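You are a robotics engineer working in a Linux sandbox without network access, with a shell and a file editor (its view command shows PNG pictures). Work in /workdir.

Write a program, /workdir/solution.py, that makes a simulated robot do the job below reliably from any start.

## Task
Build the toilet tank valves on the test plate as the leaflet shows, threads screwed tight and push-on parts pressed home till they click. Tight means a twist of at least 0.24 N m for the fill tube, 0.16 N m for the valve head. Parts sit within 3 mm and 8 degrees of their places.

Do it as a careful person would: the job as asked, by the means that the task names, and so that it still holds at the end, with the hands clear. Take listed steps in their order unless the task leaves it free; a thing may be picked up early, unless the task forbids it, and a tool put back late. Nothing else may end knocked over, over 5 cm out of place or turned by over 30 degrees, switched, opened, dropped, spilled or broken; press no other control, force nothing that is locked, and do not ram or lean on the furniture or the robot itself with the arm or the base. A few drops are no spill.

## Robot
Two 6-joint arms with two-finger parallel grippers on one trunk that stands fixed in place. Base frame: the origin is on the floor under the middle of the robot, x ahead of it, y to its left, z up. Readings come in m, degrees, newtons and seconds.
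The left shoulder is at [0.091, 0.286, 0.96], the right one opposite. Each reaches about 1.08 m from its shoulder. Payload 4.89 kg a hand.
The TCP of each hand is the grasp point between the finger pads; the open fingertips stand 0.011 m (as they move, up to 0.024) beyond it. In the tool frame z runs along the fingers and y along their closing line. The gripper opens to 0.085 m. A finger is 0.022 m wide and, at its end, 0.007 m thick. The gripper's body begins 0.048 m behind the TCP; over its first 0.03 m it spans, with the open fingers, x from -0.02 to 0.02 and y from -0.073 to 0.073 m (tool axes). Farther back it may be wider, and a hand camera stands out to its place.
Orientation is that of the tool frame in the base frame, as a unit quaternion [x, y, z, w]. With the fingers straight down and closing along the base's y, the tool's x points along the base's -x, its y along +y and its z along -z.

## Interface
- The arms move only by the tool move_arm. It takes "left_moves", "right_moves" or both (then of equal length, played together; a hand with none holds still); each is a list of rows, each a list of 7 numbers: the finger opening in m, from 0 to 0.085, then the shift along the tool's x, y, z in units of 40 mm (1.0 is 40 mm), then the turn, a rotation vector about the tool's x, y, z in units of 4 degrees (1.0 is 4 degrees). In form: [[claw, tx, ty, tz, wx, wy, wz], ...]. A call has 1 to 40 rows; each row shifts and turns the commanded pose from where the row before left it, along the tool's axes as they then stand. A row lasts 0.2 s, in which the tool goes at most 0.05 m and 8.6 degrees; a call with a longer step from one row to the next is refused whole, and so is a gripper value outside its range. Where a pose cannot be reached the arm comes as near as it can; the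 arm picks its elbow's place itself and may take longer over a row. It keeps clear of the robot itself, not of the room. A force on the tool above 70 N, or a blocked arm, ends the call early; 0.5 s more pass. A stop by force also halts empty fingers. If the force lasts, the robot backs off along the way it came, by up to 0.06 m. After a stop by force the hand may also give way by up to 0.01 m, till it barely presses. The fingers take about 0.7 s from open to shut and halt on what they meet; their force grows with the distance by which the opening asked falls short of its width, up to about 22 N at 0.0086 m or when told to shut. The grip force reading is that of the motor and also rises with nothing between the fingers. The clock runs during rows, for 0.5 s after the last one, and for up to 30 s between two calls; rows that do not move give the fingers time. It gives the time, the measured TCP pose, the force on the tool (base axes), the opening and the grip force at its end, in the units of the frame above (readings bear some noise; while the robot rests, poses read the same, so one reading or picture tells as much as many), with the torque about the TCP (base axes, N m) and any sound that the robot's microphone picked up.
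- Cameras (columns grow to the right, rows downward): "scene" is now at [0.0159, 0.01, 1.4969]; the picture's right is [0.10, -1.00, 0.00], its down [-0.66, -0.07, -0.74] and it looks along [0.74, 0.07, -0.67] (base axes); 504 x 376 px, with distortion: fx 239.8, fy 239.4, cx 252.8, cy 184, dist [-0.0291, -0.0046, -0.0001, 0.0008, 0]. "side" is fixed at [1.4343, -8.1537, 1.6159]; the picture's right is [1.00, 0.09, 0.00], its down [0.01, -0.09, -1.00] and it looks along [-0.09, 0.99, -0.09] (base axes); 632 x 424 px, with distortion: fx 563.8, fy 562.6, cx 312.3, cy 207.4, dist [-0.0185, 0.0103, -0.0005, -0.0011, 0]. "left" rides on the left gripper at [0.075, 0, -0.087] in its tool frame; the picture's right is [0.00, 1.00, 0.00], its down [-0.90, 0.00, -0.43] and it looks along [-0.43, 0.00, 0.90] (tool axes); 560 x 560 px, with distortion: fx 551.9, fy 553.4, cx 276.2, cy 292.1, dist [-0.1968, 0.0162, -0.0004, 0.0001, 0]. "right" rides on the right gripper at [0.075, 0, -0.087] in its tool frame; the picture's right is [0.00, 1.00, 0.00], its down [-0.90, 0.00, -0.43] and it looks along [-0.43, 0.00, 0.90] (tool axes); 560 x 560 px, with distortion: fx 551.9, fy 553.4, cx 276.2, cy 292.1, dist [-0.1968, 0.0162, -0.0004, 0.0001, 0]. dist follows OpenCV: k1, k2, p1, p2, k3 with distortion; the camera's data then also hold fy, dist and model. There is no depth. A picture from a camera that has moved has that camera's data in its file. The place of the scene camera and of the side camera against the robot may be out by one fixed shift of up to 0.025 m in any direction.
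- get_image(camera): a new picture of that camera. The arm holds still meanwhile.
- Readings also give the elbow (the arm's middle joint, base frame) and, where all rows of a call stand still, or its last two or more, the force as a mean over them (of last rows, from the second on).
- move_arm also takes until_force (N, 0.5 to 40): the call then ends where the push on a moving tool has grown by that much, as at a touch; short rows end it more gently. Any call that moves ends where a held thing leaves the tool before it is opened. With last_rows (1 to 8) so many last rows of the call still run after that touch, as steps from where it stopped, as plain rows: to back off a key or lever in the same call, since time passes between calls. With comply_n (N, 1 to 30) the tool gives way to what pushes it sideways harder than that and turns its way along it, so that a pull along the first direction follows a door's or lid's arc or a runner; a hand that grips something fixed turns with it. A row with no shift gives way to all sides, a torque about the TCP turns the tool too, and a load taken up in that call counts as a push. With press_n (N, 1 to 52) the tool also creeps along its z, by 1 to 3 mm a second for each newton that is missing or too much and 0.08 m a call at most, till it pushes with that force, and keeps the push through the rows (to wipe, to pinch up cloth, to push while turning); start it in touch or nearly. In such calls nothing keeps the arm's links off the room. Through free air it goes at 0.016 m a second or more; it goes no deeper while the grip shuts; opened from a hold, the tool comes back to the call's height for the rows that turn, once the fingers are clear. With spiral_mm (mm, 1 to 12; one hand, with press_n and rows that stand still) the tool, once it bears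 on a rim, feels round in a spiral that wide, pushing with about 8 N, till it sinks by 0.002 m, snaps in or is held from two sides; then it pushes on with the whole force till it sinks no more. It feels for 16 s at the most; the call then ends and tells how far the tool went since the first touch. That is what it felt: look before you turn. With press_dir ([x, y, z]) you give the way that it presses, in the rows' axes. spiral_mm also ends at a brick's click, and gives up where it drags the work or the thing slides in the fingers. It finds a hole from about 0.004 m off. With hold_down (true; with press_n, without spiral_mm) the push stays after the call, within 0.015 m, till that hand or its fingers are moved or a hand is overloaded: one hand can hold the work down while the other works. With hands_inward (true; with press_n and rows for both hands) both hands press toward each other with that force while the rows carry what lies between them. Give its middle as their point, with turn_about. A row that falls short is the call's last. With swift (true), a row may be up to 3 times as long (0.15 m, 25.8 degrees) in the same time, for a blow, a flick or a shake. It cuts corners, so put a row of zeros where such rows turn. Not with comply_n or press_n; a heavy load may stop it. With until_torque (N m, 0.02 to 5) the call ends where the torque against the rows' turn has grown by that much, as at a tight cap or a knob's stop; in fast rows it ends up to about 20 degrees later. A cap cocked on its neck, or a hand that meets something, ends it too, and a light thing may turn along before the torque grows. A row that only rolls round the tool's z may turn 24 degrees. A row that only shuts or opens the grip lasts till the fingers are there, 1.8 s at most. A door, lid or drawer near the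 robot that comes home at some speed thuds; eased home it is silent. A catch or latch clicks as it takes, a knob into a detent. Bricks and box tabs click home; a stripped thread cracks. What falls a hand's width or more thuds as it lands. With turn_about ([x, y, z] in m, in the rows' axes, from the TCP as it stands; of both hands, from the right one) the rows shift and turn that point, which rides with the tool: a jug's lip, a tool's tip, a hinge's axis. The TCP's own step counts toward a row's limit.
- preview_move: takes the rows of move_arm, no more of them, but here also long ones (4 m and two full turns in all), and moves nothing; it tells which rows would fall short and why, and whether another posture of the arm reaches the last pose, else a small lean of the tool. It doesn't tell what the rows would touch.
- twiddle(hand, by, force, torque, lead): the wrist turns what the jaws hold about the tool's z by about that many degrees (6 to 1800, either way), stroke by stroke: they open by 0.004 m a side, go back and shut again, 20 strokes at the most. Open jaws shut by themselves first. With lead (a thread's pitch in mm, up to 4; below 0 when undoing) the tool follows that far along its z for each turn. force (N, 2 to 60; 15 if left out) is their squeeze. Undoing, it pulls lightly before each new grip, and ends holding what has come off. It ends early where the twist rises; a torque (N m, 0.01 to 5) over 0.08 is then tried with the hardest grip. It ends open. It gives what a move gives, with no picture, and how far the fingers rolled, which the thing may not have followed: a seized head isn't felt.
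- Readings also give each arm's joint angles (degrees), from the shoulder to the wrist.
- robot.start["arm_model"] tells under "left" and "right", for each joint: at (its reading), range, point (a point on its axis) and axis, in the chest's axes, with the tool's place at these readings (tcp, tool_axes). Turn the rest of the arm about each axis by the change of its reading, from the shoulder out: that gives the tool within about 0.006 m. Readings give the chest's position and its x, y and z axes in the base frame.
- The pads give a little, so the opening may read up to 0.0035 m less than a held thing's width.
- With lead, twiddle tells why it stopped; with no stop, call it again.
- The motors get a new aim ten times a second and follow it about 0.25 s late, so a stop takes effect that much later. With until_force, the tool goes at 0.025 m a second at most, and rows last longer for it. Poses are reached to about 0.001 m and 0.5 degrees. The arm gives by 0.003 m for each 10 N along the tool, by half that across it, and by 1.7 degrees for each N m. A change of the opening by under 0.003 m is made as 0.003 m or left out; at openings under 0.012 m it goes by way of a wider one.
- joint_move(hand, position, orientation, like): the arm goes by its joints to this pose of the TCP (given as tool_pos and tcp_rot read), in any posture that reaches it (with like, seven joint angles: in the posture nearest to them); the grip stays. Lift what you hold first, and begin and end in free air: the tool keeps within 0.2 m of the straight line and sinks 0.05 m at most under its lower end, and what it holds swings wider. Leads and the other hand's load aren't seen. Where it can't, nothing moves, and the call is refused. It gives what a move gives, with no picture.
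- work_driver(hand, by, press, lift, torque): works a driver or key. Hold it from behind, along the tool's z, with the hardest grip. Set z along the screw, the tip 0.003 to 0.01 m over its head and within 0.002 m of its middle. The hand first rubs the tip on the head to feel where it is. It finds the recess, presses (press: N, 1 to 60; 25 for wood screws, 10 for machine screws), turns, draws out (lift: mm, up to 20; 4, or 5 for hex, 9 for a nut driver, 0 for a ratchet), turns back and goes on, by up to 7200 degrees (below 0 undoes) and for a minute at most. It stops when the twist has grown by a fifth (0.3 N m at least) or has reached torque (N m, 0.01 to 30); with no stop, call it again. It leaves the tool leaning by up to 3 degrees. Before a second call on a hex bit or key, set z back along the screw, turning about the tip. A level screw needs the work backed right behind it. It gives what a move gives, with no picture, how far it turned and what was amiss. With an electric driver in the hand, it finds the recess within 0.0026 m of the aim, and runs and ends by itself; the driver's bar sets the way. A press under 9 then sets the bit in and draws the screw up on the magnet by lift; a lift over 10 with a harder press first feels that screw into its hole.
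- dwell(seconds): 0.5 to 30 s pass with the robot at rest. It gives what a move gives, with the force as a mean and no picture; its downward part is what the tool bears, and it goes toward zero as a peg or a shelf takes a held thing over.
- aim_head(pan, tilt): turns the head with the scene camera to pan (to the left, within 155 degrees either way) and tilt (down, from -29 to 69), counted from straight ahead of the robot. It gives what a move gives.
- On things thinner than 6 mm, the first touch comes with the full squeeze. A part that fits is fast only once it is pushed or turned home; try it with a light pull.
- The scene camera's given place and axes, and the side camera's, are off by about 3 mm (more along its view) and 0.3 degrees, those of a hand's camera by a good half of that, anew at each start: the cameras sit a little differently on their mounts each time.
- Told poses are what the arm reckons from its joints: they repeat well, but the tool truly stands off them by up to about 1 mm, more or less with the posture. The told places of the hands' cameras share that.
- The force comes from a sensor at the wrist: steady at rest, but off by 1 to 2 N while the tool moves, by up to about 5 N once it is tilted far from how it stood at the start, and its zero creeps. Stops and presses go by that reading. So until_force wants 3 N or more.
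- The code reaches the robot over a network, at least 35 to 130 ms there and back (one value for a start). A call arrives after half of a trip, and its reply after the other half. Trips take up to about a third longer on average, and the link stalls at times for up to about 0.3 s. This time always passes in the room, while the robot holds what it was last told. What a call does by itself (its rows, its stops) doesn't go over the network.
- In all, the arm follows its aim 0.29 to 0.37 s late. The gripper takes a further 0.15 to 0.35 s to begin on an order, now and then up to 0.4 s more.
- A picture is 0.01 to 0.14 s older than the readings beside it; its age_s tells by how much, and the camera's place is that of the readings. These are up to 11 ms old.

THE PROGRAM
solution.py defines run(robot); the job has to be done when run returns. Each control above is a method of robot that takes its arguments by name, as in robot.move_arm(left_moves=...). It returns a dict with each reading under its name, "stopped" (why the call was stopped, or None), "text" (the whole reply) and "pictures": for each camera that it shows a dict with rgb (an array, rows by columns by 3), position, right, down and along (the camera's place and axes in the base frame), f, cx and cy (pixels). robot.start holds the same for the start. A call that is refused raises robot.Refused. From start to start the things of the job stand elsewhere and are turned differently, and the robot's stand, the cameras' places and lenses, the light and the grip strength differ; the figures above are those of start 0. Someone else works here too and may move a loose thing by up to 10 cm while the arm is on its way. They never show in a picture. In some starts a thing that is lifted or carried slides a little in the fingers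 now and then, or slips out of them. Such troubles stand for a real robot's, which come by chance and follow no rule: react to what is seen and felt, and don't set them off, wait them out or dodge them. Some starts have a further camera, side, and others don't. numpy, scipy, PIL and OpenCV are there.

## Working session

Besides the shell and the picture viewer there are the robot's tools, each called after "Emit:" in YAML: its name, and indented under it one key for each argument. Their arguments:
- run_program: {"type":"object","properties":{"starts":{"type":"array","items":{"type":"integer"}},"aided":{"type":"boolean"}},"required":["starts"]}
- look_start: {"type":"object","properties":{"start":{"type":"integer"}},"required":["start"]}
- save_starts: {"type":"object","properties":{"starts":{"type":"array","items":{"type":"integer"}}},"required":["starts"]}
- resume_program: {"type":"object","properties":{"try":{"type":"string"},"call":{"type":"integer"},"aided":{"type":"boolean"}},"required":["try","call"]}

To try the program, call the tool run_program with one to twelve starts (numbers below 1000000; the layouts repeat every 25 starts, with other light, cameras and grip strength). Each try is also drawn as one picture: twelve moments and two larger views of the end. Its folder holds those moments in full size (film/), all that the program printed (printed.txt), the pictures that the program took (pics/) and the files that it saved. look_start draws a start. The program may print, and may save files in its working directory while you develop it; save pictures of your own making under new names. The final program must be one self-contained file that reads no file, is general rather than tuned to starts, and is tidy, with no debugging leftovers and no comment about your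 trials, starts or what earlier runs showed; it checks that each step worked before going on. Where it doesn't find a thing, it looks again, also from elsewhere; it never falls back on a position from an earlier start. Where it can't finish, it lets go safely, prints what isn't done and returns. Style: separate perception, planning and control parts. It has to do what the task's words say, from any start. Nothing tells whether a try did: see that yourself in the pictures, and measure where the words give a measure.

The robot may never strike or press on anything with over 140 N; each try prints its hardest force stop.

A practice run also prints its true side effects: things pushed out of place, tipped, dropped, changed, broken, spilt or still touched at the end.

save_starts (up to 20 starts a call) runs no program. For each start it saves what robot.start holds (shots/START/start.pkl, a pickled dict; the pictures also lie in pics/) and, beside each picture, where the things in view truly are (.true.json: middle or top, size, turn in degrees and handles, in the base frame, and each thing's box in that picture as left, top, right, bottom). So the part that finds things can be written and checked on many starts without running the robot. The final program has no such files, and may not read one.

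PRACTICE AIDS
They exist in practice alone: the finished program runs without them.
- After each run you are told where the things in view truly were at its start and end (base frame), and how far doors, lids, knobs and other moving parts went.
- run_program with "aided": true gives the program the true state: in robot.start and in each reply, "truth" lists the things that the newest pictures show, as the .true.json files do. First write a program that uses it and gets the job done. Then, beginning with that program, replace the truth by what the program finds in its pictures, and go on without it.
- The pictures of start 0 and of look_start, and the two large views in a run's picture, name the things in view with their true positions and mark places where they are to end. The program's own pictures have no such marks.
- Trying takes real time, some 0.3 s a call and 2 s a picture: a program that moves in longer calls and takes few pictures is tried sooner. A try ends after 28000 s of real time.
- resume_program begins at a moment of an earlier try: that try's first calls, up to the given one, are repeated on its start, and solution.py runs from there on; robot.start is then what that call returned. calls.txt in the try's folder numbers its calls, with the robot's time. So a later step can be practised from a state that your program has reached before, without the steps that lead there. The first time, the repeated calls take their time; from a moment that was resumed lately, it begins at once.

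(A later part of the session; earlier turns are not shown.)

Emit:
run_program:
  starts: [300,301,302,303,304,305,306,307,308,309,310,311]

```text
start 300: the program ran to its end; ended at 814 s after 285 calls; force stops 0; side effects: none; picture: runs/039_start300/film.png
truly, at the start (base frame, m): shank gasket middle [0.69, -0.226, 0.745], turned -102.0 degrees; float cup middle [1.028, 0.078, 0.764], turned -172.0 degrees; valve seal middle [0.768, 0.26, 0.746], turned -27.0 degrees; flush seal middle [0.762, -0.331, 0.745], turned -142.0 degrees; flush canister middle [0.694, -0.071, 0.782], turned -165.0 degrees; fill tube middle [0.698, 0.077, 0.756], turned 96.0 degrees; valve head middle [0.782, 0.364, 0.753], turned 69.0 degrees; valve cap middle [1.011, 0.235, 0.751], turned -167.0 degrees; guide post middle [0.92, 0.25, 0.81], turned -90.0 degrees; stop knob middle [0.772, -0.055, 0.749], turned 127.0 degrees; overflow tube middle [0.92, 0.18, 0.808], turned -90.0 degrees
truly, at the end (base frame, m): float cup middle [0.87, 0.026, 0.812], turned 174.0 degrees; flush seal middle [0.87, -0.085, 0.777], turned -118.0 degrees; flush canister middle [0.87, -0.085, 0.825], turned -171.0 degrees; fill tube middle [0.87, 0.025, 0.843], turned 148.0 degrees; valve head middle [0.87, 0.025, 0.912], turned 43.0 degrees; valve cap middle [0.87, 0.025, 0.928], turned -143.0 degrees; guide post middle [0.87, -0.085, 0.835], turned -96.0 degrees; stop knob middle [0.87, -0.085, 0.895], turned 121.0 degrees; overflow tube middle [0.87, -0.17, 0.832], turned -127.0 degrees
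shank gasket: it is no longer where it was

start 301: the program ran to its end; ended at 790 s after 292 calls; force stops 0; side effects: none; picture: runs/039_start301/film.png
truly, at the start (base frame, m): shank gasket middle [0.706, 0.108, 0.745], turned -75.0 degrees; float cup middle [0.745, 0.243, 0.764], turned -99.0 degrees; valve seal middle [0.615, 0.069, 0.746], turned 75.0 degrees; flush seal middle [0.851, -0.262, 0.745], turned -79.0 degrees; flush canister middle [0.694, 0.001, 0.782], turned -39.0 degrees; fill tube middle [0.658, 0.385, 0.756], turned 72.0 degrees; valve head middle [0.765, 0.337, 0.753], turned 125.0 degrees; valve cap middle [0.997, 0.368, 0.751], turned -49.0 degrees; guide post middle [0.87, 0.3, 0.81], turned -90.0 degrees; stop knob middle [0.657, -0.301, 0.749], turned 162.0 degrees; overflow tube middle [0.87, 0.23, 0.808], turned -90.0 degrees
truly, at the end (base frame, m): shank gasket middle [0.819, 0.075, 0.771], turned -69.0 degrees; float cup middle [0.82, 0.075, 0.812], turned -116.0 degrees; valve seal middle [0.82, 0.074, 0.927], turned 104.0 degrees; flush seal middle [0.819, -0.036, 0.777], turned -55.0 degrees; flush canister middle [0.82, -0.035, 0.825], turned -44.0 degrees; fill tube middle [0.82, 0.075, 0.843], turned 147.0 degrees; valve head middle [0.82, 0.075, 0.912], turned 102.0 degrees; valve cap middle [0.82, 0.075, 0.928], turned -68.0 degrees; guide post middle [0.82, -0.035, 0.835], turned -159.0 degrees; stop knob middle [0.82, -0.035, 0.895], turned -180.0 degrees; overflow tube middle [0.82, -0.12, 0.832], turned -114.0 degrees
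valve seal: it is no longer where it was
guide post: it does not come away

start 302: the program ran to its end; ended at 746 s after 271 calls; force stops 0; side effects: none; picture: runs/039_start302/film.png
truly, at the start (base frame, m): shank gasket middle [0.766, 0.112, 0.745], turned -22.0 degrees; float cup middle [0.685, -0.031, 0.764], turned 39.0 degrees; valve seal middle [0.704, 0.088, 0.746], turned -170.0 degrees; flush seal middle [0.649, -0.345, 0.745], turned 41.0 degrees; flush canister middle [0.946, -0.105, 0.782], turned 168.0 degrees; fill tube middle [0.743, 0.312, 0.756], turned 47.0 degrees; valve head middle [0.639, 0.085, 0.753], turned -41.0 degrees; valve cap middle [0.691, 0.198, 0.751], turned -98.0 degrees; guide post middle [0.87, 0.2, 0.81], turned -90.0 degrees; stop knob middle [0.971, -0.366, 0.749], turned -9.0 degrees; overflow tube middle [0.87, 0.13, 0.808], turned -90.0 degrees
truly, at the end (base frame, m): shank gasket middle [0.82, -0.025, 0.771], turned -39.0 degrees; float cup middle [0.82, -0.025, 0.812], turned 30.0 degrees; flush seal middle [0.82, -0.135, 0.777], turned 70.0 degrees; flush canister middle [0.82, -0.135, 0.825], turned 150.0 degrees; fill tube middle [0.82, -0.025, 0.843], turned 146.0 degrees; valve head middle [0.82, -0.025, 0.912], turned -53.0 degrees; valve cap middle [0.82, -0.025, 0.928], turned -109.0 degrees; guide post middle [0.82, -0.135, 0.835], turned -126.0 degrees; stop knob middle [0.82, -0.135, 0.895], turned 9.0 degrees; overflow tube middle [0.82, -0.22, 0.832], turned -120.0 degrees

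start 303: the program ran to its end; ended at 724 s after 272 calls; force stops 0; side effects: none; picture: runs/039_start303/film.png
truly, at the start (base frame, m): shank gasket middle [0.699, 0.322, 0.745], turned -113.0 degrees; float cup middle [0.43, 0.48, 0.764], turned -165.0 degrees; valve seal middle [0.381, 0.599, 0.746], turned 70.0 degrees; flush seal middle [0.525, 0.384, 0.745], turned -143.0 degrees; flush canister middle [0.779, 0.112, 0.782], turned 75.0 degrees; fill tube middle [0.545, 0.532, 0.756], turned 19.0 degrees; valve head middle [0.462, 0.632, 0.753], turned 125.0 degrees; valve cap middle [0.714, 0.612, 0.751], turned -27.0 degrees; guide post middle [0.544, 0.686, 0.81], turned -45.0 degrees; stop knob middle [0.949, 0.294, 0.749], turned 130.0 degrees; overflow tube middle [0.594, 0.636, 0.808], turned -45.0 degrees
truly, at the end (base frame, m): shank gasket middle [0.667, 0.491, 0.771], turned -98.0 degrees; float cup middle [0.669, 0.491, 0.812], turned -177.0 degrees; valve seal middle [0.669, 0.491, 0.927], turned 40.0 degrees; flush seal middle [0.745, 0.413, 0.777], turned -142.0 degrees; flush canister middle [0.747, 0.413, 0.825], turned 100.0 degrees; fill tube middle [0.668, 0.491, 0.843], turned -173.0 degrees; valve head middle [0.668, 0.491, 0.912], turned 111.0 degrees; valve cap middle [0.668, 0.491, 0.928], turned -40.0 degrees; guide post middle [0.746, 0.414, 0.835], turned -57.0 degrees; stop knob middle [0.746, 0.414, 0.895], turned 142.0 degrees; overflow tube middle [0.806, 0.354, 0.832], turned -75.0 degrees
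shank gasket: it is no longer where it was

start 304: the program ran to its end; ended at 835 s after 302 calls; force stops 0; side effects: none; picture: runs/039_start304/film.png
truly, at the start (base frame, m): shank gasket middle [0.817, 0.425, 0.745], turned -166.0 degrees; float cup middle [0.729, 0.12, 0.764], turned 60.0 degrees; valve seal middle [0.688, 0.289, 0.746], turned -60.0 degrees; flush seal middle [0.833, -0.318, 0.745], turned -11.0 degrees; flush canister middle [0.749, -0.087, 0.782], turned 17.0 degrees; fill tube middle [0.985, 0.122, 0.756], turned -90.0 degrees; valve head middle [0.688, -0.003, 0.753], turned -86.0 degrees; valve cap middle [1.027, 0.397, 0.751], turned -61.0 degrees; guide post middle [0.92, 0.25, 0.81], turned -90.0 degrees; stop knob middle [0.756, -0.272, 0.749], turned -140.0 degrees; overflow tube middle [0.92, 0.18, 0.808], turned -90.0 degrees
truly, at the end (base frame, m): shank gasket middle [0.87, 0.024, 0.771], turned 163.0 degrees; float cup middle [0.869, 0.025, 0.812], turned 44.0 degrees; flush seal middle [0.87, -0.085, 0.777], turned 13.0 degrees; flush canister middle [0.87, -0.085, 0.825], turned 11.0 degrees; fill tube middle [0.87, 0.025, 0.843], turned 135.0 degrees; valve head middle [0.87, 0.025, 0.912], turned -79.0 degrees; valve cap middle [0.87, 0.025, 0.928], turned -79.0 degrees; guide post middle [0.87, -0.085, 0.835], turned -87.0 degrees; stop knob middle [0.87, -0.085, 0.895], turned -113.0 degrees; overflow tube middle [0.87, -0.17, 0.832], turned -126.0 degrees
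valve seal: it is no longer where it was

start 305: the program ran to its end; ended at 1123 s after 384 calls; force stops 0; side effects: none; picture: runs/039_start305/film.png
truly, at the start (base frame, m): shank gasket middle [0.7, 0.372, 0.745], turned -130.0 degrees; float cup middle [0.799, 0.347, 0.764], turned 48.0 degrees; valve seal middle [0.802, 0.138, 0.746], turned 156.0 degrees; flush seal middle [0.708, -0.112, 0.745], turned 75.0 degrees; flush canister middle [0.758, 0.028, 0.782], turned 176.0 degrees; fill tube middle [0.69, 0.151, 0.756], turned 109.0 degrees; valve head middle [1.026, 0.4, 0.753], turned -14.0 degrees; valve cap middle [0.837, 0.232, 0.751], turned -153.0 degrees; guide post middle [0.92, 0.25, 0.81], turned -90.0 degrees; stop knob middle [0.984, -0.15, 0.749], turned 156.0 degrees; overflow tube middle [0.92, 0.18, 0.808], turned -90.0 degrees
truly, at the end (base frame, m): shank gasket middle [0.869, 0.025, 0.771], turned -155.0 degrees; float cup middle [0.87, 0.026, 0.812], turned 27.0 degrees; valve seal middle [0.87, 0.026, 0.927], turned 151.0 degrees; flush seal middle [0.871, -0.085, 0.777], turned 80.0 degrees; flush canister middle [0.87, -0.085, 0.825], turned 162.0 degrees; fill tube middle [0.87, 0.025, 0.843], turned 154.0 degrees; valve head middle [0.87, 0.025, 0.912], turned -35.0 degrees; valve cap middle [0.87, 0.025, 0.928], turned -171.0 degrees; guide post middle [0.87, -0.085, 0.835], turned -90.0 degrees; stop knob middle [0.87, -0.085, 0.895], turned 153.0 degrees; overflow tube middle [0.87, -0.17, 0.832], turned -126.0 degrees
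float cup: it is no longer where it was
stop knob: it left the fingers
stop knob: it did not click
stop knob: it does not come away

start 306: the program ran to its end; ended at 763 s after 274 calls; force stops 0; side effects: none; picture: runs/039_start306/film.png
truly, at the start (base frame, m): shank gasket middle [0.674, -0.055, 0.745], turned 23.0 degrees; float cup middle [0.937, -0.032, 0.764], turned -166.0 degrees; valve seal middle [0.732, -0.036, 0.746], turned 78.0 degrees; flush seal middle [0.68, -0.353, 0.745], turned -98.0 degrees; flush canister middle [0.92, -0.128, 0.782], turned -129.0 degrees; fill tube middle [0.73, 0.351, 0.756], turned 130.0 degrees; valve head middle [0.683, 0.048, 0.753], turned 141.0 degrees; valve cap middle [1.053, 0.2, 0.751], turned 173.0 degrees; guide post middle [0.87, 0.25, 0.81], turned -90.0 degrees; stop knob middle [0.682, -0.135, 0.749], turned -114.0 degrees; overflow tube middle [0.87, 0.18, 0.808], turned -90.0 degrees
truly, at the end (base frame, m): shank gasket middle [0.821, 0.024, 0.771], turned 36.0 degrees; float cup middle [0.819, 0.026, 0.812], turned -119.0 degrees; valve seal middle [0.82, 0.025, 0.927], turned 78.0 degrees; flush seal middle [0.82, -0.084, 0.777], turned -67.0 degrees; flush canister middle [0.82, -0.084, 0.825], turned -129.0 degrees; fill tube middle [0.82, 0.025, 0.843], turned 144.0 degrees; valve head middle [0.82, 0.025, 0.912], turned 140.0 degrees; valve cap middle [0.82, 0.025, 0.928], turned 166.0 degrees; guide post middle [0.82, -0.085, 0.835], turned -102.0 degrees; stop knob middle [0.82, -0.085, 0.895], turned -114.0 degrees; overflow tube middle [0.82, -0.17, 0.832], turned -114.0 degrees

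start 307: the program ran to its end; ended at 876 s after 298 calls; force stops 0; side effects: none; picture: runs/039_start307/film.png
truly, at the start (base frame, m): shank gasket middle [0.693, 0.348, 0.745], turned -128.0 degrees; float cup middle [0.706, 0.226, 0.764], turned -90.0 degrees; valve seal middle [0.945, 0.052, 0.746], turned 126.0 degrees; flush seal middle [0.778, -0.307, 0.745], turned -28.0 degrees; flush canister middle [0.916, -0.055, 0.782], turned 174.0 degrees; fill tube middle [0.821, 0.104, 0.756], turned -91.0 degrees; valve head middle [0.652, -0.054, 0.753], turned -50.0 degrees; valve cap middle [0.685, 0.035, 0.751], turned -62.0 degrees; guide post middle [0.87, 0.25, 0.81], turned -90.0 degrees; stop knob middle [0.918, -0.353, 0.749], turned -75.0 degrees; overflow tube middle [0.87, 0.18, 0.808], turned -90.0 degrees
truly, at the end (base frame, m): shank gasket middle [0.819, 0.025, 0.771], turned -152.0 degrees; float cup middle [0.82, 0.025, 0.812], turned -108.0 degrees; flush seal middle [0.82, -0.085, 0.777], turned -5.0 degrees; flush canister middle [0.82, -0.085, 0.825], turned -168.0 degrees; fill tube middle [0.82, 0.025, 0.843], turned 132.0 degrees; valve head middle [0.82, 0.025, 0.912], turned -94.0 degrees; valve cap middle [0.82, 0.025, 0.928], turned -56.0 degrees; guide post middle [0.82, -0.085, 0.835], turned -102.0 degrees; stop knob middle [0.82, -0.085, 0.895], turned -57.0 degrees; overflow tube middle [0.82, -0.17, 0.832], turned -114.0 degrees

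start 308: the program ran to its end; ended at 868 s after 296 calls; force stops 0; side effects: none; picture: runs/039_start308/film.png
truly, at the start (base frame, m): shank gasket middle [0.781, 0.301, 0.745], turned 12.0 degrees; float cup middle [0.645, -0.006, 0.764], turned 53.0 degrees; valve seal middle [0.72, 0.237, 0.746], turned 151.0 degrees; flush seal middle [0.677, -0.237, 0.745], turned 95.0 degrees; flush canister middle [0.945, -0.031, 0.782], turned 143.0 degrees; fill tube middle [0.88, 0.15, 0.756], turned 160.0 degrees; valve head middle [0.708, 0.32, 0.753], turned -88.0 degrees; valve cap middle [0.696, 0.462, 0.751], turned 104.0 degrees; guide post middle [0.87, 0.3, 0.81], turned -90.0 degrees; stop knob middle [0.794, -0.237, 0.749], turned 23.0 degrees; overflow tube middle [0.87, 0.23, 0.808], turned -90.0 degrees
truly, at the end (base frame, m): shank gasket middle [0.82, 0.075, 0.771], turned -7.0 degrees; float cup middle [0.82, 0.076, 0.812], turned 47.0 degrees; valve seal middle [0.82, 0.075, 0.927], turned 139.0 degrees; flush seal middle [0.82, -0.036, 0.777], turned 108.0 degrees; flush canister middle [0.82, -0.035, 0.825], turned 136.0 degrees; fill tube middle [0.82, 0.075, 0.843], turned -176.0 degrees; valve head middle [0.82, 0.075, 0.912], turned -169.0 degrees; valve cap middle [0.82, 0.075, 0.928], turned 69.0 degrees; guide post middle [0.82, -0.035, 0.835], turned -97.0 degrees; stop knob middle [0.82, -0.035, 0.895], turned 35.0 degrees; overflow tube middle [0.82, -0.12, 0.832], turned -115.0 degrees

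start 309: the program ran to its end; ended at 789 s after 274 calls; force stops 0; side effects: none; picture: runs/039_start309/film.png
truly, at the start (base frame, m): shank gasket middle [0.69, -0.221, 0.745], turned -127.0 degrees; float cup middle [0.699, 0.352, 0.764], turned -94.0 degrees; valve seal middle [0.689, -0.161, 0.746], turned -105.0 degrees; flush seal middle [0.692, -0.318, 0.745], turned -153.0 degrees; flush canister middle [0.932, -0.358, 0.782], turned 169.0 degrees; fill tube middle [0.688, -0.054, 0.756], turned -70.0 degrees; valve head middle [0.672, 0.067, 0.753], turned 14.0 degrees; valve cap middle [0.744, 0.271, 0.751], turned 78.0 degrees; guide post middle [0.87, 0.15, 0.81], turned -90.0 degrees; stop knob middle [0.772, -0.434, 0.749], turned 168.0 degrees; overflow tube middle [0.87, 0.08, 0.808], turned -90.0 degrees
truly, at the end (base frame, m): shank gasket middle [0.819, -0.075, 0.771], turned -151.0 degrees; float cup middle [0.821, -0.075, 0.812], turned -126.0 degrees; valve seal middle [0.82, -0.075, 0.927], turned -100.0 degrees; flush seal middle [0.82, -0.185, 0.777], turned -127.0 degrees; flush canister middle [0.82, -0.185, 0.825], turned -179.0 degrees; fill tube middle [0.82, -0.075, 0.843], turned -173.0 degrees; valve head middle [0.82, -0.075, 0.912], turned 5.0 degrees; valve cap middle [0.82, -0.075, 0.928], turned 47.0 degrees; guide post middle [0.82, -0.185, 0.835], turned -120.0 degrees; stop knob middle [0.82, -0.185, 0.895], turned -174.0 degrees; overflow tube middle [0.82, -0.27, 0.832], turned -114.0 degrees

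start 310: the program ran to its end; ended at 794 s after 275 calls; force stops 0; side effects: none; picture: runs/039_start310/film.png
truly, at the start (base frame, m): shank gasket middle [0.84, 0.193, 0.745], turned -136.0 degrees; float cup middle [0.688, -0.069, 0.764], turned -135.0 degrees; valve seal middle [0.832, 0.132, 0.746], turned 159.0 degrees; flush seal middle [0.792, -0.31, 0.745], turned 3.0 degrees; flush canister middle [0.695, -0.212, 0.782], turned 56.0 degrees; fill tube middle [0.756, 0.346, 0.756], turned 80.0 degrees; valve head middle [0.729, 0.076, 0.753], turned 49.0 degrees; valve cap middle [0.755, 0.227, 0.751], turned 98.0 degrees; guide post middle [0.92, 0.25, 0.81], turned -90.0 degrees; stop knob middle [0.786, -0.109, 0.749], turned -178.0 degrees; overflow tube middle [0.92, 0.18, 0.808], turned -90.0 degrees
truly, at the end (base frame, m): float cup middle [0.87, 0.024, 0.812], turned -124.0 degrees; flush seal middle [0.87, -0.086, 0.777], turned 26.0 degrees; flush canister middle [0.87, -0.085, 0.825], turned 63.0 degrees; fill tube middle [0.87, 0.025, 0.843], turned 150.0 degrees; valve head middle [0.87, 0.025, 0.912], turned 56.0 degrees; valve cap middle [0.87, 0.025, 0.928], turned 86.0 degrees; guide post middle [0.87, -0.085, 0.835], turned -90.0 degrees; stop knob middle [0.87, -0.085, 0.895], turned -172.0 degrees; overflow tube middle [0.87, -0.17, 0.832], turned -129.0 degrees

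start 311: the program ran to its end; ended at 815 s after 274 calls; force stops 0; side effects: none; picture: runs/039_start311/film.png
truly, at the start (base frame, m): shank gasket middle [0.733, 0.101, 0.745], turned -117.0 degrees; float cup middle [0.996, 0.022, 0.764], turned 42.0 degrees; valve seal middle [0.824, 0.092, 0.746], turned -112.0 degrees; flush seal middle [0.747, -0.036, 0.745], turned 59.0 degrees; flush canister middle [0.946, -0.365, 0.782], turned 38.0 degrees; fill tube middle [0.723, 0.203, 0.756], turned -168.0 degrees; valve head middle [0.732, 0.351, 0.753], turned -100.0 degrees; valve cap middle [0.849, 0.279, 0.751], turned -159.0 degrees; guide post middle [0.92, 0.2, 0.81], turned -90.0 degrees; stop knob middle [0.879, -0.506, 0.749], turned -168.0 degrees; overflow tube middle [0.92, 0.13, 0.808], turned -90.0 degrees
truly, at the end (base frame, m): shank gasket middle [0.871, -0.025, 0.771], turned -132.0 degrees; float cup middle [0.87, -0.024, 0.812], turned 39.0 degrees; flush seal middle [0.869, -0.135, 0.777], turned 59.0 degrees; flush canister middle [0.87, -0.135, 0.825], turned 56.0 degrees; fill tube middle [0.87, -0.025, 0.843], turned 62.0 degrees; valve head middle [0.87, -0.025, 0.912], turned -121.0 degrees; valve cap middle [0.87, -0.025, 0.928], turned 177.0 degrees; stop knob middle [0.87, -0.135, 0.895], turned -143.0 degrees; overflow tube middle [0.87, -0.22, 0.832], turned -108.0 degrees
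```

```bash
cd /workdir; md5sum solution.py; ls runs/039_start305; cat runs/039_start305/printed.txt; sed -n '255,365p' runs/039_start305/calls.txt | cut -c1-230
```

```text
6f44a55d4439e36f518ac4427597e3dd  solution.py
calls.txt
film
film.png
pics
printed.txt
solution.py
float cup: it is no longer where it was
stop knob: it left the fingers
stop knob: it did not click
stop knob: it does not come away
255 785.5 s move_arm
256 785.6 s get_image
257 787.7 s move_arm
258 789.2 s move_arm
259 791.1 s move_arm
260 792.9 s move_arm
261 793.0 s get_image
262 797.6 s move_arm
263 797.7 s get_image
264 802.4 s move_arm
265 802.5 s get_image
266 806.0 s move_arm
267 809.4 s move_arm
268 809.5 s get_image
269 810.8 s move_arm
270 813.3 s move_arm
271 815.4 s move_arm
272 817.5 s move_arm
273 817.6 s get_image
274 826.4 s move_arm
275 828.0 s move_arm
276 828.1 s get_image
277 829.3 s move_arm
278 830.6 s move_arm
279 848.0 s move_arm
280 849.2 s move_arm
281 866.5 s move_arm
282 867.8 s move_arm
283 873.4 s move_arm
284 876.9 s move_arm
285 878.6 s move_arm
286 880.3 s move_arm
287 882.8 s move_arm
288 884.5 s move_arm
289 890.5 s move_arm
290 892.7 s move_arm
291 896.8 s move_arm
292 898.5 s move_arm
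293 900.2 s move_arm
294 901.9 s move_arm
295 903.4 s move_arm
296 905.1 s move_arm
297 907.0 s move_arm
298 909.1 s move_arm
299 909.2 s get_image
300 916.5 s move_arm
301 918.9 s move_arm
302 919.0 s get_image
303 924.4 s move_arm
304 925.3 s move_arm
305 925.5 s get_image
306 929.2 s move_arm
307 929.4 s get_image
308 932.8 s move_arm
309 932.9 s get_image
310 937.5 s move_arm
311 937.7 s get_image
312 947.5 s move_arm
313 955.1 s move_arm
314 957.3 s move_arm
315 957.4 s get_image
316 958.7 s move_arm
317 960.8 s move_arm
318 962.3 s move_arm
319 963.8 s move_arm
320 965.6 s move_arm
321 967.5 s move_arm
322 973.9 s move_arm
323 974.0 s get_image
324 982.9 s move_arm
325 983.0 s get_image
326 993.3 s move_arm
327 999.3 s move_arm
328 999.4 s get_image
329 1000.5 s move_arm
330 1002.6 s move_arm
331 1004.1 s move_arm
332 1006.2 s move_arm
333 1006.4 s get_image
334 1013.2 s move_arm
335 1014.2 s move_arm
336 1014.3 s get_image
337 1017.4 s move_arm
338 1018.6 s move_arm
339 1020.3 s move_arm
340 1026.2 s move_arm
341 1026.4 s get_image
342 1032.7 s move_arm
343 1033.0 s get_image
344 1036.9 s move_arm
345 1040.2 s move_arm
346 1040.4 s get_image
347 1041.7 s move_arm
348 1044.2 s move_arm
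349 1045.5 s move_arm
350 1047.6 s move_arm
351 1047.7 s get_image
352 1058.0 s move_arm
353 1058.9 s move_arm
354 1060.5 s move_arm
355 1060.6 s get_image
356 1061.8 s move_arm
357 1064.5 s move_arm
358 1066.2 s move_arm
359 1068.0 s move_arm
360 1069.7 s move_arm
361 1074.5 s move_arm
362 1074.6 s get_image
363 1079.4 s move_arm
364 1084.3 s move_arm
365 1084.4 s get_image
```

```bash
cd /workdir; cat tools/tagm.py; sed -n 1,60p tools/lib.py; ls runs/039_start305/pics | tail -130 | tr '\n' ' '
```

```text
import sys,glob,pickle,cv2,numpy as np
# montage of views: run tag|numbers  size
run,sel,size=sys.argv[1],sys.argv[2],int(sys.argv[3]); cols=int(sys.argv[4]) if len(sys.argv)>4 else 3
fs=sorted(glob.glob('/workdir/runs/%s/v*.pkl'%run))
if sel[0]=='[': ns=eval(sel); fs=[f for f in fs if int(f[-7:-4]) in ns]
else: fs=[f for f in fs if pickle.load(open(f,'rb'))['tag']==sel][:12]
ims=[cv2.putText(cv2.resize(cv2.imread(f[:-3]+'png')[::-1,::-1].copy(),(size,size),interpolation=cv2.INTER_AREA),f[-7:-4],(5,20),0,0.6,(0,0,255),2) for f in fs]
while len(ims)%cols: ims.append(np.zeros_like(ims[0]))
cv2.imwrite('/workdir/tmp/m.png',np.vstack([np.hstack(ims[i:i+cols]) for i in range(0,len(ims),cols)]))
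import sys,glob,pickle,os,time,json
sys.path.insert(0,'/workdir/tools')
from mont import mont
exec(''.join(open('/workdir/'+f).read() for f in ['src/00_head.py','src/10_things.py','src/20_perception.py','src/30_planning.py','tools/dev.py']))
np.set_printoptions(suppress=True,linewidth=200,precision=2)
PARTS={p.name:p for p in LEAFLET_ORDER}
def recs(pat):
    for f in sorted(glob.glob('/workdir/runs/%s/v*.pkl'%pat)):
        d=pickle.load(open(f,'rb'))
        if d['side'] in SIDES: d['f']=f; d['run']=f.split('/')[-2]; yield d
def view_of(d,mount=None):
    p=dict(d['pic']); p['rgb']=cv2.imread(d['f'][:-3]+'png')[...,::-1].copy(); r=d['read']; s=d['side']
    return View(p,Frame(np.array(r[s+'_tool_pos'],float),Rotation.from_quat(r[s+'_tcp_rot']).as_matrix()),r[s+'_width'],mount)
def draw(v,items,zoom=1,crop=None,mask=False,gamma=0.6):
    im=((v.rgb[...,::-1]/255.)**gamma*255).astype(np.uint8).copy()
    if mask: im[~v.free]=im[~v.free]//2+np.array([0,0,90],np.uint8)
    c0=0
    if crop is not None:
        c=v.project(crop[0]); r=crop[1]; c0=complex(int(c.real)-r,int(c.imag)-r)
        im=cv2.warpAffine(im,np.array([[1,0,-c0.real],[0,1,-c0.imag]]),(2*r,2*r))
    im=cv2.resize(im,None,fx=zoom,fy=zoom,interpolation=cv2.INTER_CUBIC)
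    for solid,pose in items:
        P,T,S=seen_outline(v,solid,pose)
        for q in v.project(P):
            q=(q-c0+0.5+0.5j)*zoom-0.5-0.5j; cv2.circle(im,(int(round(q.real*8)),int(round(q.imag*8))),10,(255,0,255),-1,cv2.LINE_AA,3)
    return im[::-1,::-1].copy()
def true_plate(run):
    for d in recs(run):
        t=d['truth'].get('guide post')
        if t:
            p=t['centre']; hd=t['yaw']+90; return fixture(fixture([p[0],p[1],0.74],hd).outer([-0.05,-0.32,0.026]),hd)
def start_views(s):
    st=pickle.load(open('/workdir/shots/%d/start.pkl'%s,'rb'))
    return {k:View(st['pictures'][k],Frame(np.array(st[k+'_tool_pos'],float),Rotation.from_quat(st[k+'_tcp_rot']).as_matrix()),st[k+'_width']) for k in SIDES}
def start_truth(s):
    T={}
    for f in glob.glob(f'/workdir/shots/{s}/pics/*.true.json'):
        for t in json.load(open(f))['things']: T[t['name']]=t
    return T
def replay(run):
    """plate and a view maker with the mounts as the run had them"""
    import re
    cache='/workdir/runs/%s/mounts.pk'%run
    if not os.path.exists(cache):
        log=open('/workdir/runs/%s/log.txt'%run).read(); ms=re.findall(r'calibrate \S+ \[(.*?)\] (\S+) \[(.*?)\]',log)
        ds=[d for d in recs(run) if d['tag']=='plate']; M={}
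        for side,m in (('right',ms[0]),('left',ms[-1])):
            p,mt,_=calibrate([view_of(d) for d in ds if d['side']==side],fixture(np.array(m[0].split(),float)/1e3,float(m[1])))
            M[side]=(p.origin,p.axes,mt.origin,mt.axes)
        pickle.dump(M,open(cache,'wb'))
    M=pickle.load(open(cache,'rb')); plate=Frame(*M['right'][:2])
    def mk(d):
        s=d['side']; off=plate.origin-M[s][0]
        d=dict(d,pic=dict(d['pic'],position=np.array(d['pic']['position'])+off),read=dict(d['read'],**{s+'_tool_pos':np.array(d['read'][s+'_tool_pos'])+off}))
        return view_of(d,Frame(*M[s][2:]))
    return plate,mk
133_left.json 133_left.png 136_left.json 136_left.png 148_left.json 148_left.png 150_left.json 150_left.png 153_left.json 153_left.png 159_left.json 159_left.png 162_left.json 162_left.png 176_left.json 176_left.png 178_left.json 178_left.png 181_left.json 181_left.png 186_left.json 186_left.png 189_left.json 189_left.png 196_left.json 196_left.png 198_left.json 198_left.png 201_left.json 201_left.png 206_left.json 206_left.png 209_left.json 209_left.png 217_left.json 217_left.png 219_left.json 219_left.png 223_right.json 223_right.png 228_right.json 228_right.png 232_right.json 232_right.png 239_right.json 239_right.png 242_left.json 242_left.png 244_left.json 244_left.png 250_left.json 250_left.png 253_left.json 253_left.png 261_left.json 261_left.png 263_left.json 263_left.png 267_right.json 267_right.png 273_right.json 273_right.png 276_right.json 276_right.png 282_right.json 282_right.png 285_right.json 285_right.png 288_right.json 288_right.png 294_right.json 294_right.png 299_right.json 299_right.png 301_right.json 301_right.png 303_right.json 303_right.png 306_right.json 306_right.png 311_right.json 311_right.png 315_right.json 315_right.png 339_right.json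 339_right.png 342_right.json 342_right.png 346_right.json 346_right.png 348_right.json 348_right.png 350_right.json 350_right.png 352_right.json 352_right.png 356_left.json 356_left.png 365_left.json 365_left.png 367_left.json 367_left.png 370_right.json 370_right.png 375_right.json 375_right.png 378_right.json 378_right.png 384_right.json 384_right.png 386_right.json 386_right.png 389_right.json 389_right.png 394_right.json 394_right.png 398_right.json 398_right.png 405_right.json 405_right.png 409_left.json 409_left.png 411_left.json 411_left.png 416_left.json 416_left.png 419_left.json 419_left.png 427_left.json 427_left.png 
```

```bash
cd /workdir; cat > tools/pm.py <<'E'
import sys,glob,cv2,numpy as np
# montage of a final build's pictures: run first last size cols
run,a,b,size,cols=sys.argv[1],*map(int,sys.argv[2:6])
fs=[f for f in sorted(glob.glob('/workdir/runs/%s/pics/*.png'%run)) if a<=int(f.split('/')[-1][:3])<=b]
ims=[cv2.putText(cv2.resize(cv2.imread(f)[::-1,::-1].copy(),(size,size),interpolation=cv2.INTER_AREA),f.split('/')[-1][:-4],(5,20),0,0.6,(0,0,255),2) for f in fs]
while len(ims)%cols: ims.append(np.zeros_like(ims[0]))
cv2.imwrite('/workdir/tmp/m.png',np.vstack([np.hstack(ims[i:i+cols]) for i in range(0,len(ims),cols)]))
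E
python tools/pm.py 039_start305 285 386 300 5
```

```text
(no output)
```

View /workdir/tmp/m.png

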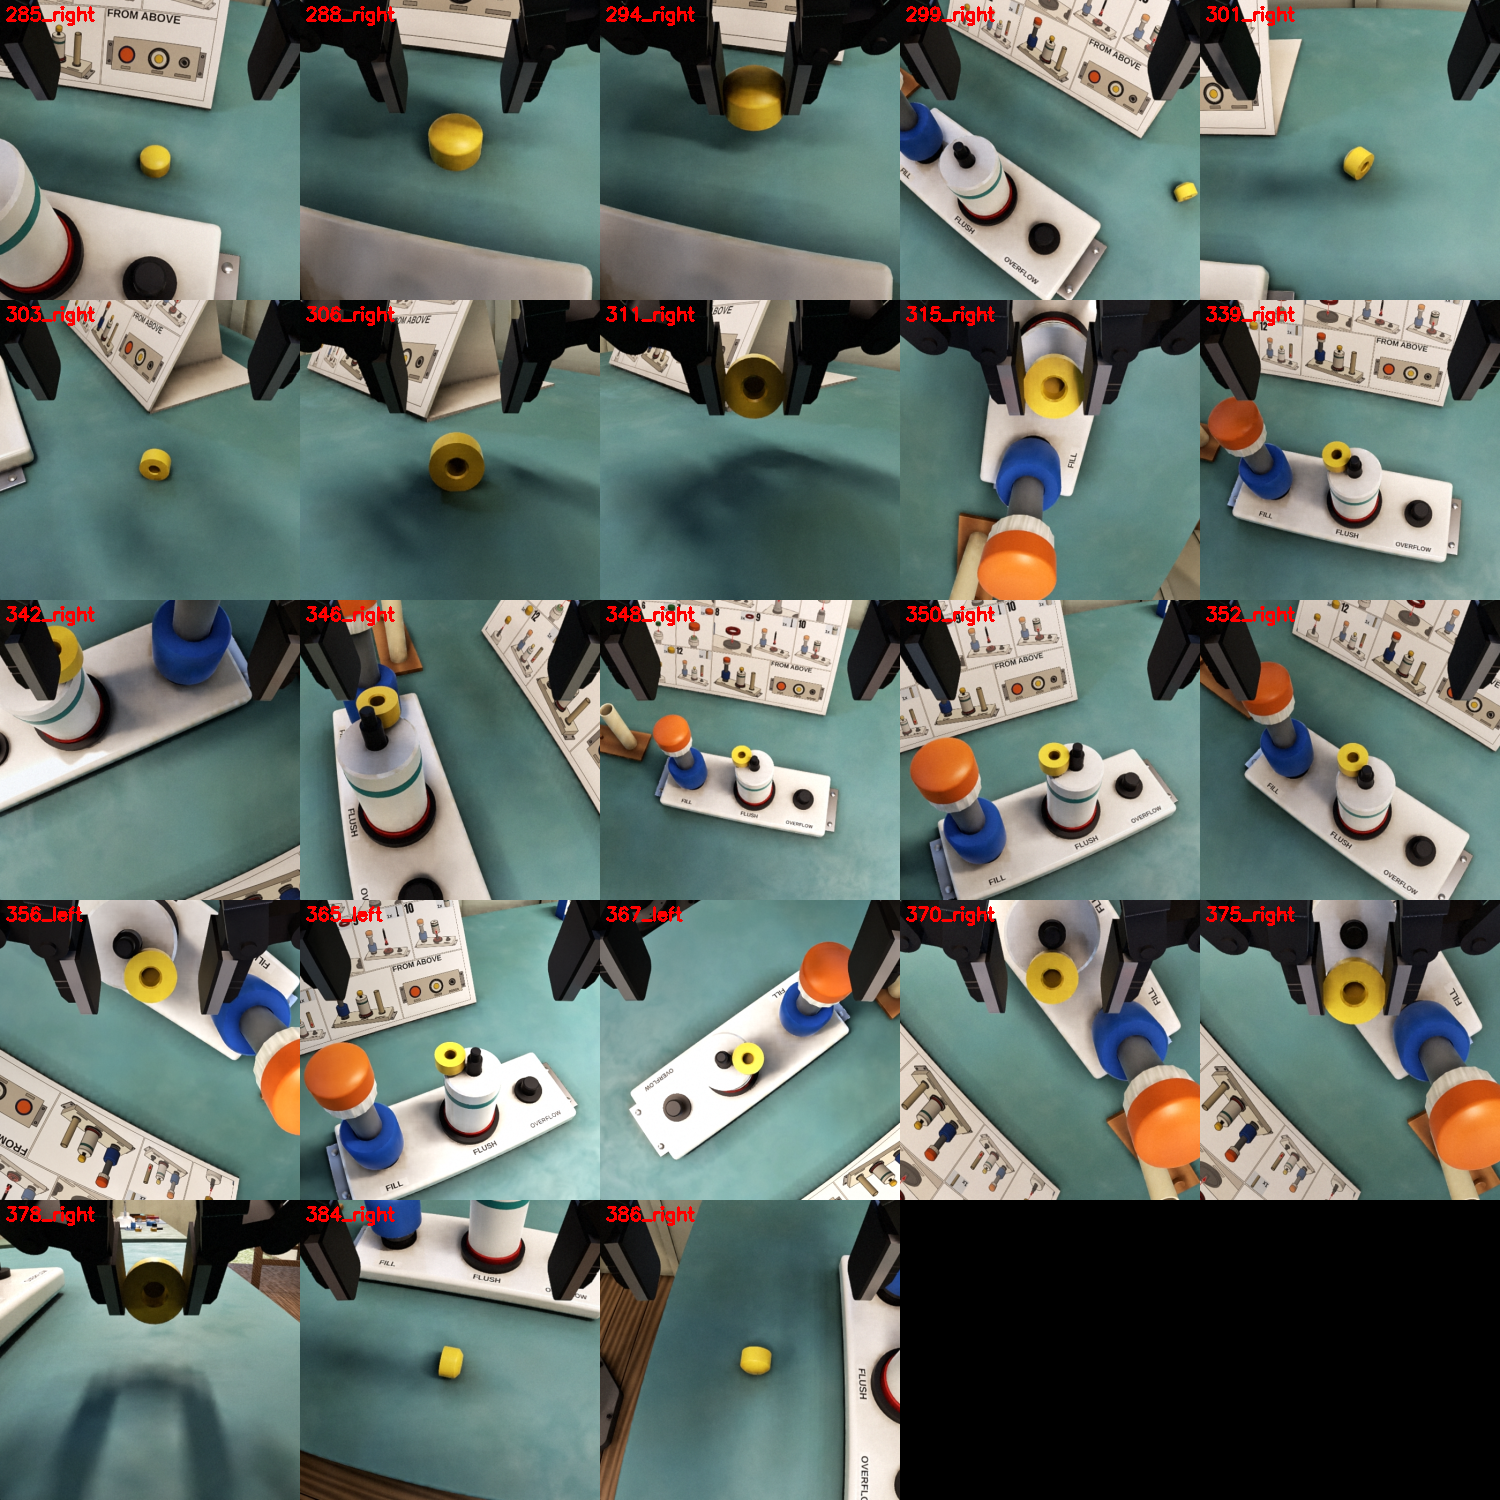

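```bash
cd /workdir; cat tools/t44.py; echo ------; cat tools/t43.py; echo -----; cat tools/dev.py | head -80; cat runs/039_start305/pics/311_right.json | head -c 900
```

```text
# flip test samples: poses as found in dev logs (last 'found' of a find), with their close views
from lib import *
import re
S=[]
for f in sorted(glob.glob('/workdir/runs/0[23]*/log.txt')):
    run=f.split('/')[-2]; L=open(f).read()
    if int(run[:3])<22 or 'calibrate' not in L: continue
    finds=list(re.finditer(r'== find (.*) #(\d+)\n((?:.*\n)*?) found (\d) views score (\S+) \[(.*?)\] \[(.*?)\](.*)\n take.*\n(?:  #.*\n)*(?: held (\S+))?',L))
    for m in finds:
        part=PARTS[m[1]]
        if part.reversible or '== find' in m[3]: continue
        ax=unit(np.array(m[7].split(),float)); 
        odd=(abs(ax[2]-1)>1e-3) and part is not FILL_TUBE
        if odd or hash((run,m[1]))%14==0:
            first=int(re.search(r'#(\d+)',L[m.end(5):])[1]) if re.search(r'#(\d+)',L[m.end(5):]) else None
            S.append((run,m[1],int(m[2]),first,int(m[4]),np.array(m[6].split(),float)/1e3,ax,m[9]))
out=[]
for run,name,a,b,n,base,ax,held in S:
    part=PARTS[name]
    try: plate,mk=replay(run)
    except Exception as e: continue
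    ds=[d for d in recs(run) if d['tag']=='close '+name and a<int(d['f'][-7:-4])<b][-n:]
    vs=[mk(d) for d in ds]
    if not vs: continue
    pose=Pose(plate.outer(base),ax); fl=Pose(pose.at(part.height),-ax)
    r=[]
    for p in (pose,fl):
        s=refine(part,p,vs); N=sum(len(seen_outline(v,part.solid,s.pose)[0]) for v in vs); r+=[s.score,N]
    out.append((run,name,a,angle_between(ax,UP),held,*r))
pickle.dump(out,open('/workdir/tmp/flip.pk','wb'))
for run,name,a,t,held,s0,n0,s1,n1 in out:
    k=[(s0-c)*n0>(s1-c)*n1 for c in (0.2,0.35,0.5)]
    if t>1 and name!='fill tube' or not all(k) or s1>s0-0.08: print(run,name,a,'tilt %.0f held'%t,held,'%.2f/%d vs %.2f/%d'%(s0,n0,s1,n1),''.join('+-'[not x] for x in k))
print(len(out))
------
from lib import *
run='037_start220'; plate,mk=replay(run); ds={int(d['f'][-7:-4]):d for d in recs(run)}
st=pickle.load(open('/workdir/shots/100/start.pkl','rb')); K=Kinematics(st,'right')
for n in (312,324):
    r=ds[n]['read']; print(K.joints(np.array(r['right_tool_pos']),Rotation.from_quat(r['right_tcp_rot']).as_matrix()),r['right_joint angles'])
w=World(plate); w.fitted=list(LEAFLET_ORDER[:9]); w.poses={p:w.place_of(p) for p in w.fitted}; w.fallen.add(KNOB)
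ims=[]
for n in sorted(ds):
    if 283<n<313:
        v=mk(ds[n]); t=time.time(); r=search(KNOB,v,w,True)
        print(n,'%.1fs'%(time.time()-t),[('%.2f'%s.score,np.round(plate.inner(KNOB.middle(s.pose))*1e3),'%.0f'%angle_between(s.pose.axis,UP)) for s in r[:2]])
v=[mk(ds[n]) for n in (307,309)]
s=locate(KNOB,search(KNOB,v[0],w,True)[0].pose,v,w); print(s,angle_between(s.pose.axis,UP))
cv2.imwrite('/workdir/tmp/m.png',np.hstack([draw(x,[(KNOB.solid,s.pose)],2,(KNOB.middle(s.pose),80)) for x in v+[mk(ds[312])]]))
-----
import pickle as _pk, time as _time
class Spy:
    """logs calls, keeps the truth"""
    def __init__(s,robot,quiet=False):
        s._r=robot; s.start=robot.start; s.Refused=robot.Refused; s.truth={}; s.last=robot.start; s.n=0; s.quiet=quiet; s.tag=''
        s._tr(robot.start)
    def _tr(s,r):
        s.now={t['name']:t for t in r.get('truth',[])}; s.truth.update(s.now)
    def __getattr__(s,name):
        def call(**kw):
            s.n+=1
            r=getattr(s._r,name)(**kw)
            if name=='get_image':
                s._tr(r)
                p=dict(r['pictures'][kw['camera']]); rgb=p.pop('rgb')
                cv2.imwrite('v%03d.png'%s.n,rgb[...,::-1])
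                _pk.dump({'pic':p,'side':kw['camera'],'read':{k:v for k,v in s.last.items() if k not in('pictures','truth','text')},'truth':s.now,'tag':s.tag},open('v%03d.pkl'%s.n,'wb'))
                return r
            if 'time' not in r: return r
            s.last=r
            side=kw.get('hand') or ('left' if 'left_moves' in kw else 'right')
            extra=[l for l in r['text'].split('\n') if not l.startswith(('time','left_','right_','chest','head pan','left joints','right joints','stopped')) and l!=r['stopped']]
            opts={k:v for k,v in kw.items() if not k.endswith('_moves') and k not in('hand','press_dir')}
            if (not s.quiet or opts or r['stopped'] or extra) and (s.quiet!=2 or name=='twiddle' or extra or (r['stopped'] and 'until_force' not in kw)):
                print('  #%d %.0fs'%(s.n,r['time']),side[0],len(kw.get(side+'_moves',[])),opts or '',r[side+'_tool_pos'],'F',r[side+'_ft_force'],'Tz',r[side+'_torque'][2],'w',r[side+'_width'],r[side+'_gripper_force'],(r['stopped'] or '').replace('the force on the tool changed by as much as was asked','FORCE').replace('stopped in ','').split('; the commanded')[0][:160],extra or '')
            return r
        return call
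def true_pose(t,part):
    c=np.array(t['centre'],float); tl=np.radians(t['tilt']); ax=level(float(t['yaw']))*np.sin(tl)+UP*np.cos(tl)
    if t['tilt']<1: c[2]=t['foot_top_z'][0]+part.height/2
    return Pose(c-ax*part.height/2,ax)
def true_world(T):
    p=np.array(T['guide post']['centre']); o=np.array(T['overflow tube']['centre'])
    hd=T['guide post']['yaw']+90; rack=fixture([p[0],p[1],0.74],hd)
    w=World(fixture(rack.outer([-0.05,-0.32,0.026]),hd),rack)
    w.leaflet=fixture(w.plate.outer([0.24,-0.1,-0.026]),hd)
    w.surveyed=w.calibrated=True
    for part in LEAFLET_ORDER: w.poses[part]=true_pose(T[part.name],part)
    return w
{"position": [0.9413, -0.385, 0.8124], "right": [-0.7662, 0.642, 0.0266], "down": [0.2785, 0.2945, 0.9142], "along": [0.5791, 0.7079, -0.4045], "f": 551.9, "cx": 276.2, "cy": 292.1, "fy": 553.4, "dist": [-0.1968, 0.0162, -0.0004, 0.0001, 0], "model": "radial", "age_s": 0.02}
```

```bash
cd /workdir; cat tools/trace.py; cat tools/stage_drop.py; cat tools/stage_flip.py; ls runs/039_start301/pics | grep png | tail -32 | tr '\n' ' '
```

```text
# ---- dev tracing
import builtins as _b, traceback as _tb, sys as _sys
np.set_printoptions(suppress=True,linewidth=250,precision=1)
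_LOG=open('log.txt','w'); _S={}
def log(*a): _b.print(*a,file=_LOG,flush=True)
def print(*a):
    log(*a)
    if not str(a[0]).startswith('  #'): _b.print('#%d'%_S['r'].n,*a)
def _terr(part,pose):
    t=_S['r'].now.get(part.name)
    if t is None or pose is None: return ''
    return 'err %s tilt %s'%((pose.at(part.height/2)-t['centre'])*1e3,t['tilt'])
def _wrap(obj,name,before=None,after=None):
    d=globals() if obj is None else None
    f=d[name] if d else getattr(obj,name)
    def g(*a,**k):
        if before: before(*a,**k)
        r=f(*a,**k)
        if after: after(r,*a,**k)
        return r
    if d: d[name]=g
    else: setattr(obj,name,g)
def _tag(t): _S['r'].tag=t
_wrap(Job,'find_fixture',lambda j:_tag('search'))
_wrap(Job,'calibrate',lambda j,s:_tag('plate'),lambda r,j,s:_tag('survey'))
_wrap(None,'find_plate',None,lambda r,v:log('find_plate %.2f'%r[1],None if r[0] is None else r[0].origin*1e3))
_wrap(None,'calibrate',None,lambda r,*a:log('calibrate %.2f'%r[2],r[0].origin*1e3,'%.2f'%heading_of(r[0].axes[:,0]),r[1].origin*1e3))
def _chart(r,vs,w):
    log('chart leaflet',w.leaflet and w.plate.inner(w.leaflet.origin)*1e3,'rack',w.rack is not None)
    for p in LEAFLET_ORDER:
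        t=_S['r'].truth.get(p.name)
        if p not in w.poses: print('CHART missing',p.name)
        elif t and np.linalg.norm(w.poses[p].at(p.height/2)-t['centre'])>0.008: print('CHART wrong',p.name)
_wrap(None,'chart',None,_chart)
_wrap(Job,'find',lambda j,p,n:(_tag('close '+p.name),log('== find',p.name,'#%d'%_S['r'].n)),lambda r,j,p,n:log(' found',len(r),'views score %.2f'%refine(p,j.world.poses[p],r,others(j.world,p)).score,j.world.plate.inner(j.world.poses[p].base)*1e3,j.world.poses[p].axis*100,_terr(p,j.world.poses[p])))
_wrap(Job,'take',lambda j,p,t,v:(_tag('hover '+p.name),log(' take',t.side,'tilt %d h %.0f x %.0f d %.0f'%(t.grasp.tilt,t.grasp.height*1e3,t.grasp.across*1e3,t.grasp.depth*1e3),'open %.0f'%(t.opening*1e3),'spot',t.spot and (j.world.plate.inner(t.spot.base)*1e3,t.spot.axis*100),'cost %.1f'%t.cost)))
_wrap(Job,'check_hold',lambda j,h:_tag(('over ' if _S.get('ins') else 'lifted ')+h.part.name))
_wrap(Job,'bring',lambda j,h,*a:_S.update(ins=1),lambda *a:_S.update(ins=0))
_wrap(Job,'insert',None,lambda r,j,h:log(' inserted',(h.tool.carry(h.hold).base-j.world.place_of(h.part).base)*1e3))
_wrap(Job,"free_hand",lambda j:_S.update(ins=0))
_wrap(None,'locate',None,lambda r,p,g,vs,w:log(' locate %.2f'%r.score,len(vs),r.pose and (w.plate.inner(r.pose.base)*1e3,r.pose.axis*100),_terr(p,r.pose)))
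_wrap(None,'held_pose',None,lambda r,p,h,v:log(' held %.2f'%r.score,'moved',(r.pose.base-h.base)*1e3,'%.1f'%angle_between(r.pose.axis,h.axis),_terr(p,v.tool.carry(r.pose))))
_wrap(Job,'sits',lambda j,p:_tag('fitted '+p.name))
_wrap(Job,'push_home',lambda j,p:print('PUSH from top',p.name))
_wrap(None,'seated_pose',None,lambda r,p,vs,w:log(' seated %.2f'%r.score,None if r.pose is None else (r.pose.base-w.place_of(p).base)*1e3,_terr(p,r.pose)))
def _press(h,f,rows=5,**k):
    if 'spiral_mm' in k:
        w=h.planner.world; log('SPIRAL',h.part.name,(h.tool.carry(h.hold).base-w.place_of(h.part).base)*1e3)
_wrap(Hand,'press',_press)
def _notice0(v,w): _S['n']=dict(w.poses)
def _notice1(r,v,w):
    for p in w.poses:
        if w.poses.get(p) is not _S['n'].get(p): (print if p.apart(w.poses[p],_S['n'][p])>0.008 else log)('NOTICE',p.name,w.plate.inner(w.poses[p].base)*1e3,_S['n'].get(p) and w.plate.inner(_S['n'][p].base)*1e3,_terr(p,w.poses[p]))
_wrap(None,'notice',_notice0,_notice1)
def _find0(j,p,g): _S['k']=j.world.poses.get(p)
def _find1(r,j,p,g):
    k=_S['k']
    if k is not None and j.attempts[p]==1 and p.apart(k,j.world.poses[p])>0.004: print('SHIFTED',p.name,'%.0f'%(p.apart(k,j.world.poses[p])*1e3))
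_wrap(Job,'find',_find0,_find1)
_run=run
def run(robot):
    _S['r']=Spy(robot,True)
    try: _run(_S['r'])
    except Exception: print(_tb.format_exc()[-900:])
    print('END %.0fs'%_S['r'].last['time'])
def _eased(r,pl,p,t,tool):
    d=np.linalg.norm(r.origin-tool.origin)
    if d>1e-5: log('EASED',p.name,'%.1f'%(d*1e3),[round(float(pl.room(t.side,x.origin[None],x.axes[None],t.opening,('bench',*pl.close_by(p,pl.world.poses[p])))[1][0])*1e3,1) for x in (tool,r)])
_wrap(Planner,'eased',None,_eased)

# ---- staged: every part is let go once somewhere on its way
_dropped=set(); _tr=Hand.travel
def _travel(h,goal,**k):
    if h.part is not None and h.part not in _dropped:
        if 'rng' not in _S: _S['rng']=np.random.default_rng(int(abs(_S['r'].start['right_tool_pos'][0])*1e4)+SEED)
        _dropped.add(h.part)
        way,down=h.planner.path(h.side,h.tool,goal,max(h.width,h.opening),part_spheres(h.part,h.hold))
        pts=way+down; n=int(_S['rng'].integers(len(pts)//4,len(pts)+1))
        h.follow([(t,0.04) for t in pts[:n]])
        o=h.opening; log('DROP',h.part.name,n,len(pts),h.planner.world.plate.inner(h.tool.carry(h.hold).base)*1e3)
        h.grip(min(h.part.width+0.012,WIDEST)); h.follow([],wait=3)
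        raise Trouble('(staged drop)')
    return _tr(h,goal,**k)
Hand.travel=_travel
_print=print
def print(*a):
    if '(staged' in str(a[0]): log(*a)
    else: _print(*a)
SEED=0

# ---- staged: parts are first laid on their sides or upside down
_flipped=set(); _carry=Job.carry
def _relay(P,part,way):
    pose=P.world.poses[part]; loose=grasps(part,'inverted' if way=='inverted' else pose.way,False); holds=[g.hold(part) for g in loose]
    takes=P.takes(part,pose,holds); best=None
    for spot in P.free_spots(part,way,pose.base):
        puts=P.takes(part,spot,holds)
        for side in SIDES:
            c=takes[side][0]+puts[side][0]+[g.cost for g in loose]; i=int(c.argmin())
            if np.isfinite(c[i]) and (best is None or c[i]<best.cost): best=Transfer(side,loose[i],open_width(part),takes[side][1][i],spot,c[i])
    return best
def _staged(j,part,near):
    if part not in _flipped and part not in (FILL_TUBE,):
        _flipped.add(part)
        for way in ('lying','inverted')[:1 if part.slender else 2]:
            views=j.find(part,j.guesses(part,near)); t=_relay(j.planner,part,way)
            if t is None: print('STAGE no way to lay',part.name,way); break
            j.put_down(j.take(part,t,views),t.spot); j.world.fallen.add(part); log('STAGED',part.name,way)
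        near=j.world.poses.pop(part).base
    return _carry(j,part,near)
Job.carry=_staged
190_left.png 195_left.png 198_left.png 208_left.png 211_right.png 214_right.png 220_right.png 223_right.png 230_right.png 233_left.png 235_left.png 244_left.png 246_left.png 248_left.png 253_left.png 257_left.png 265_left.png 267_left.png 271_right.png 277_right.png 280_right.png 286_right.png 288_right.png 291_right.png 297_right.png 300_right.png 308_right.png 311_left.png 313_left.png 319_left.png 322_left.png 330_left.png 
```

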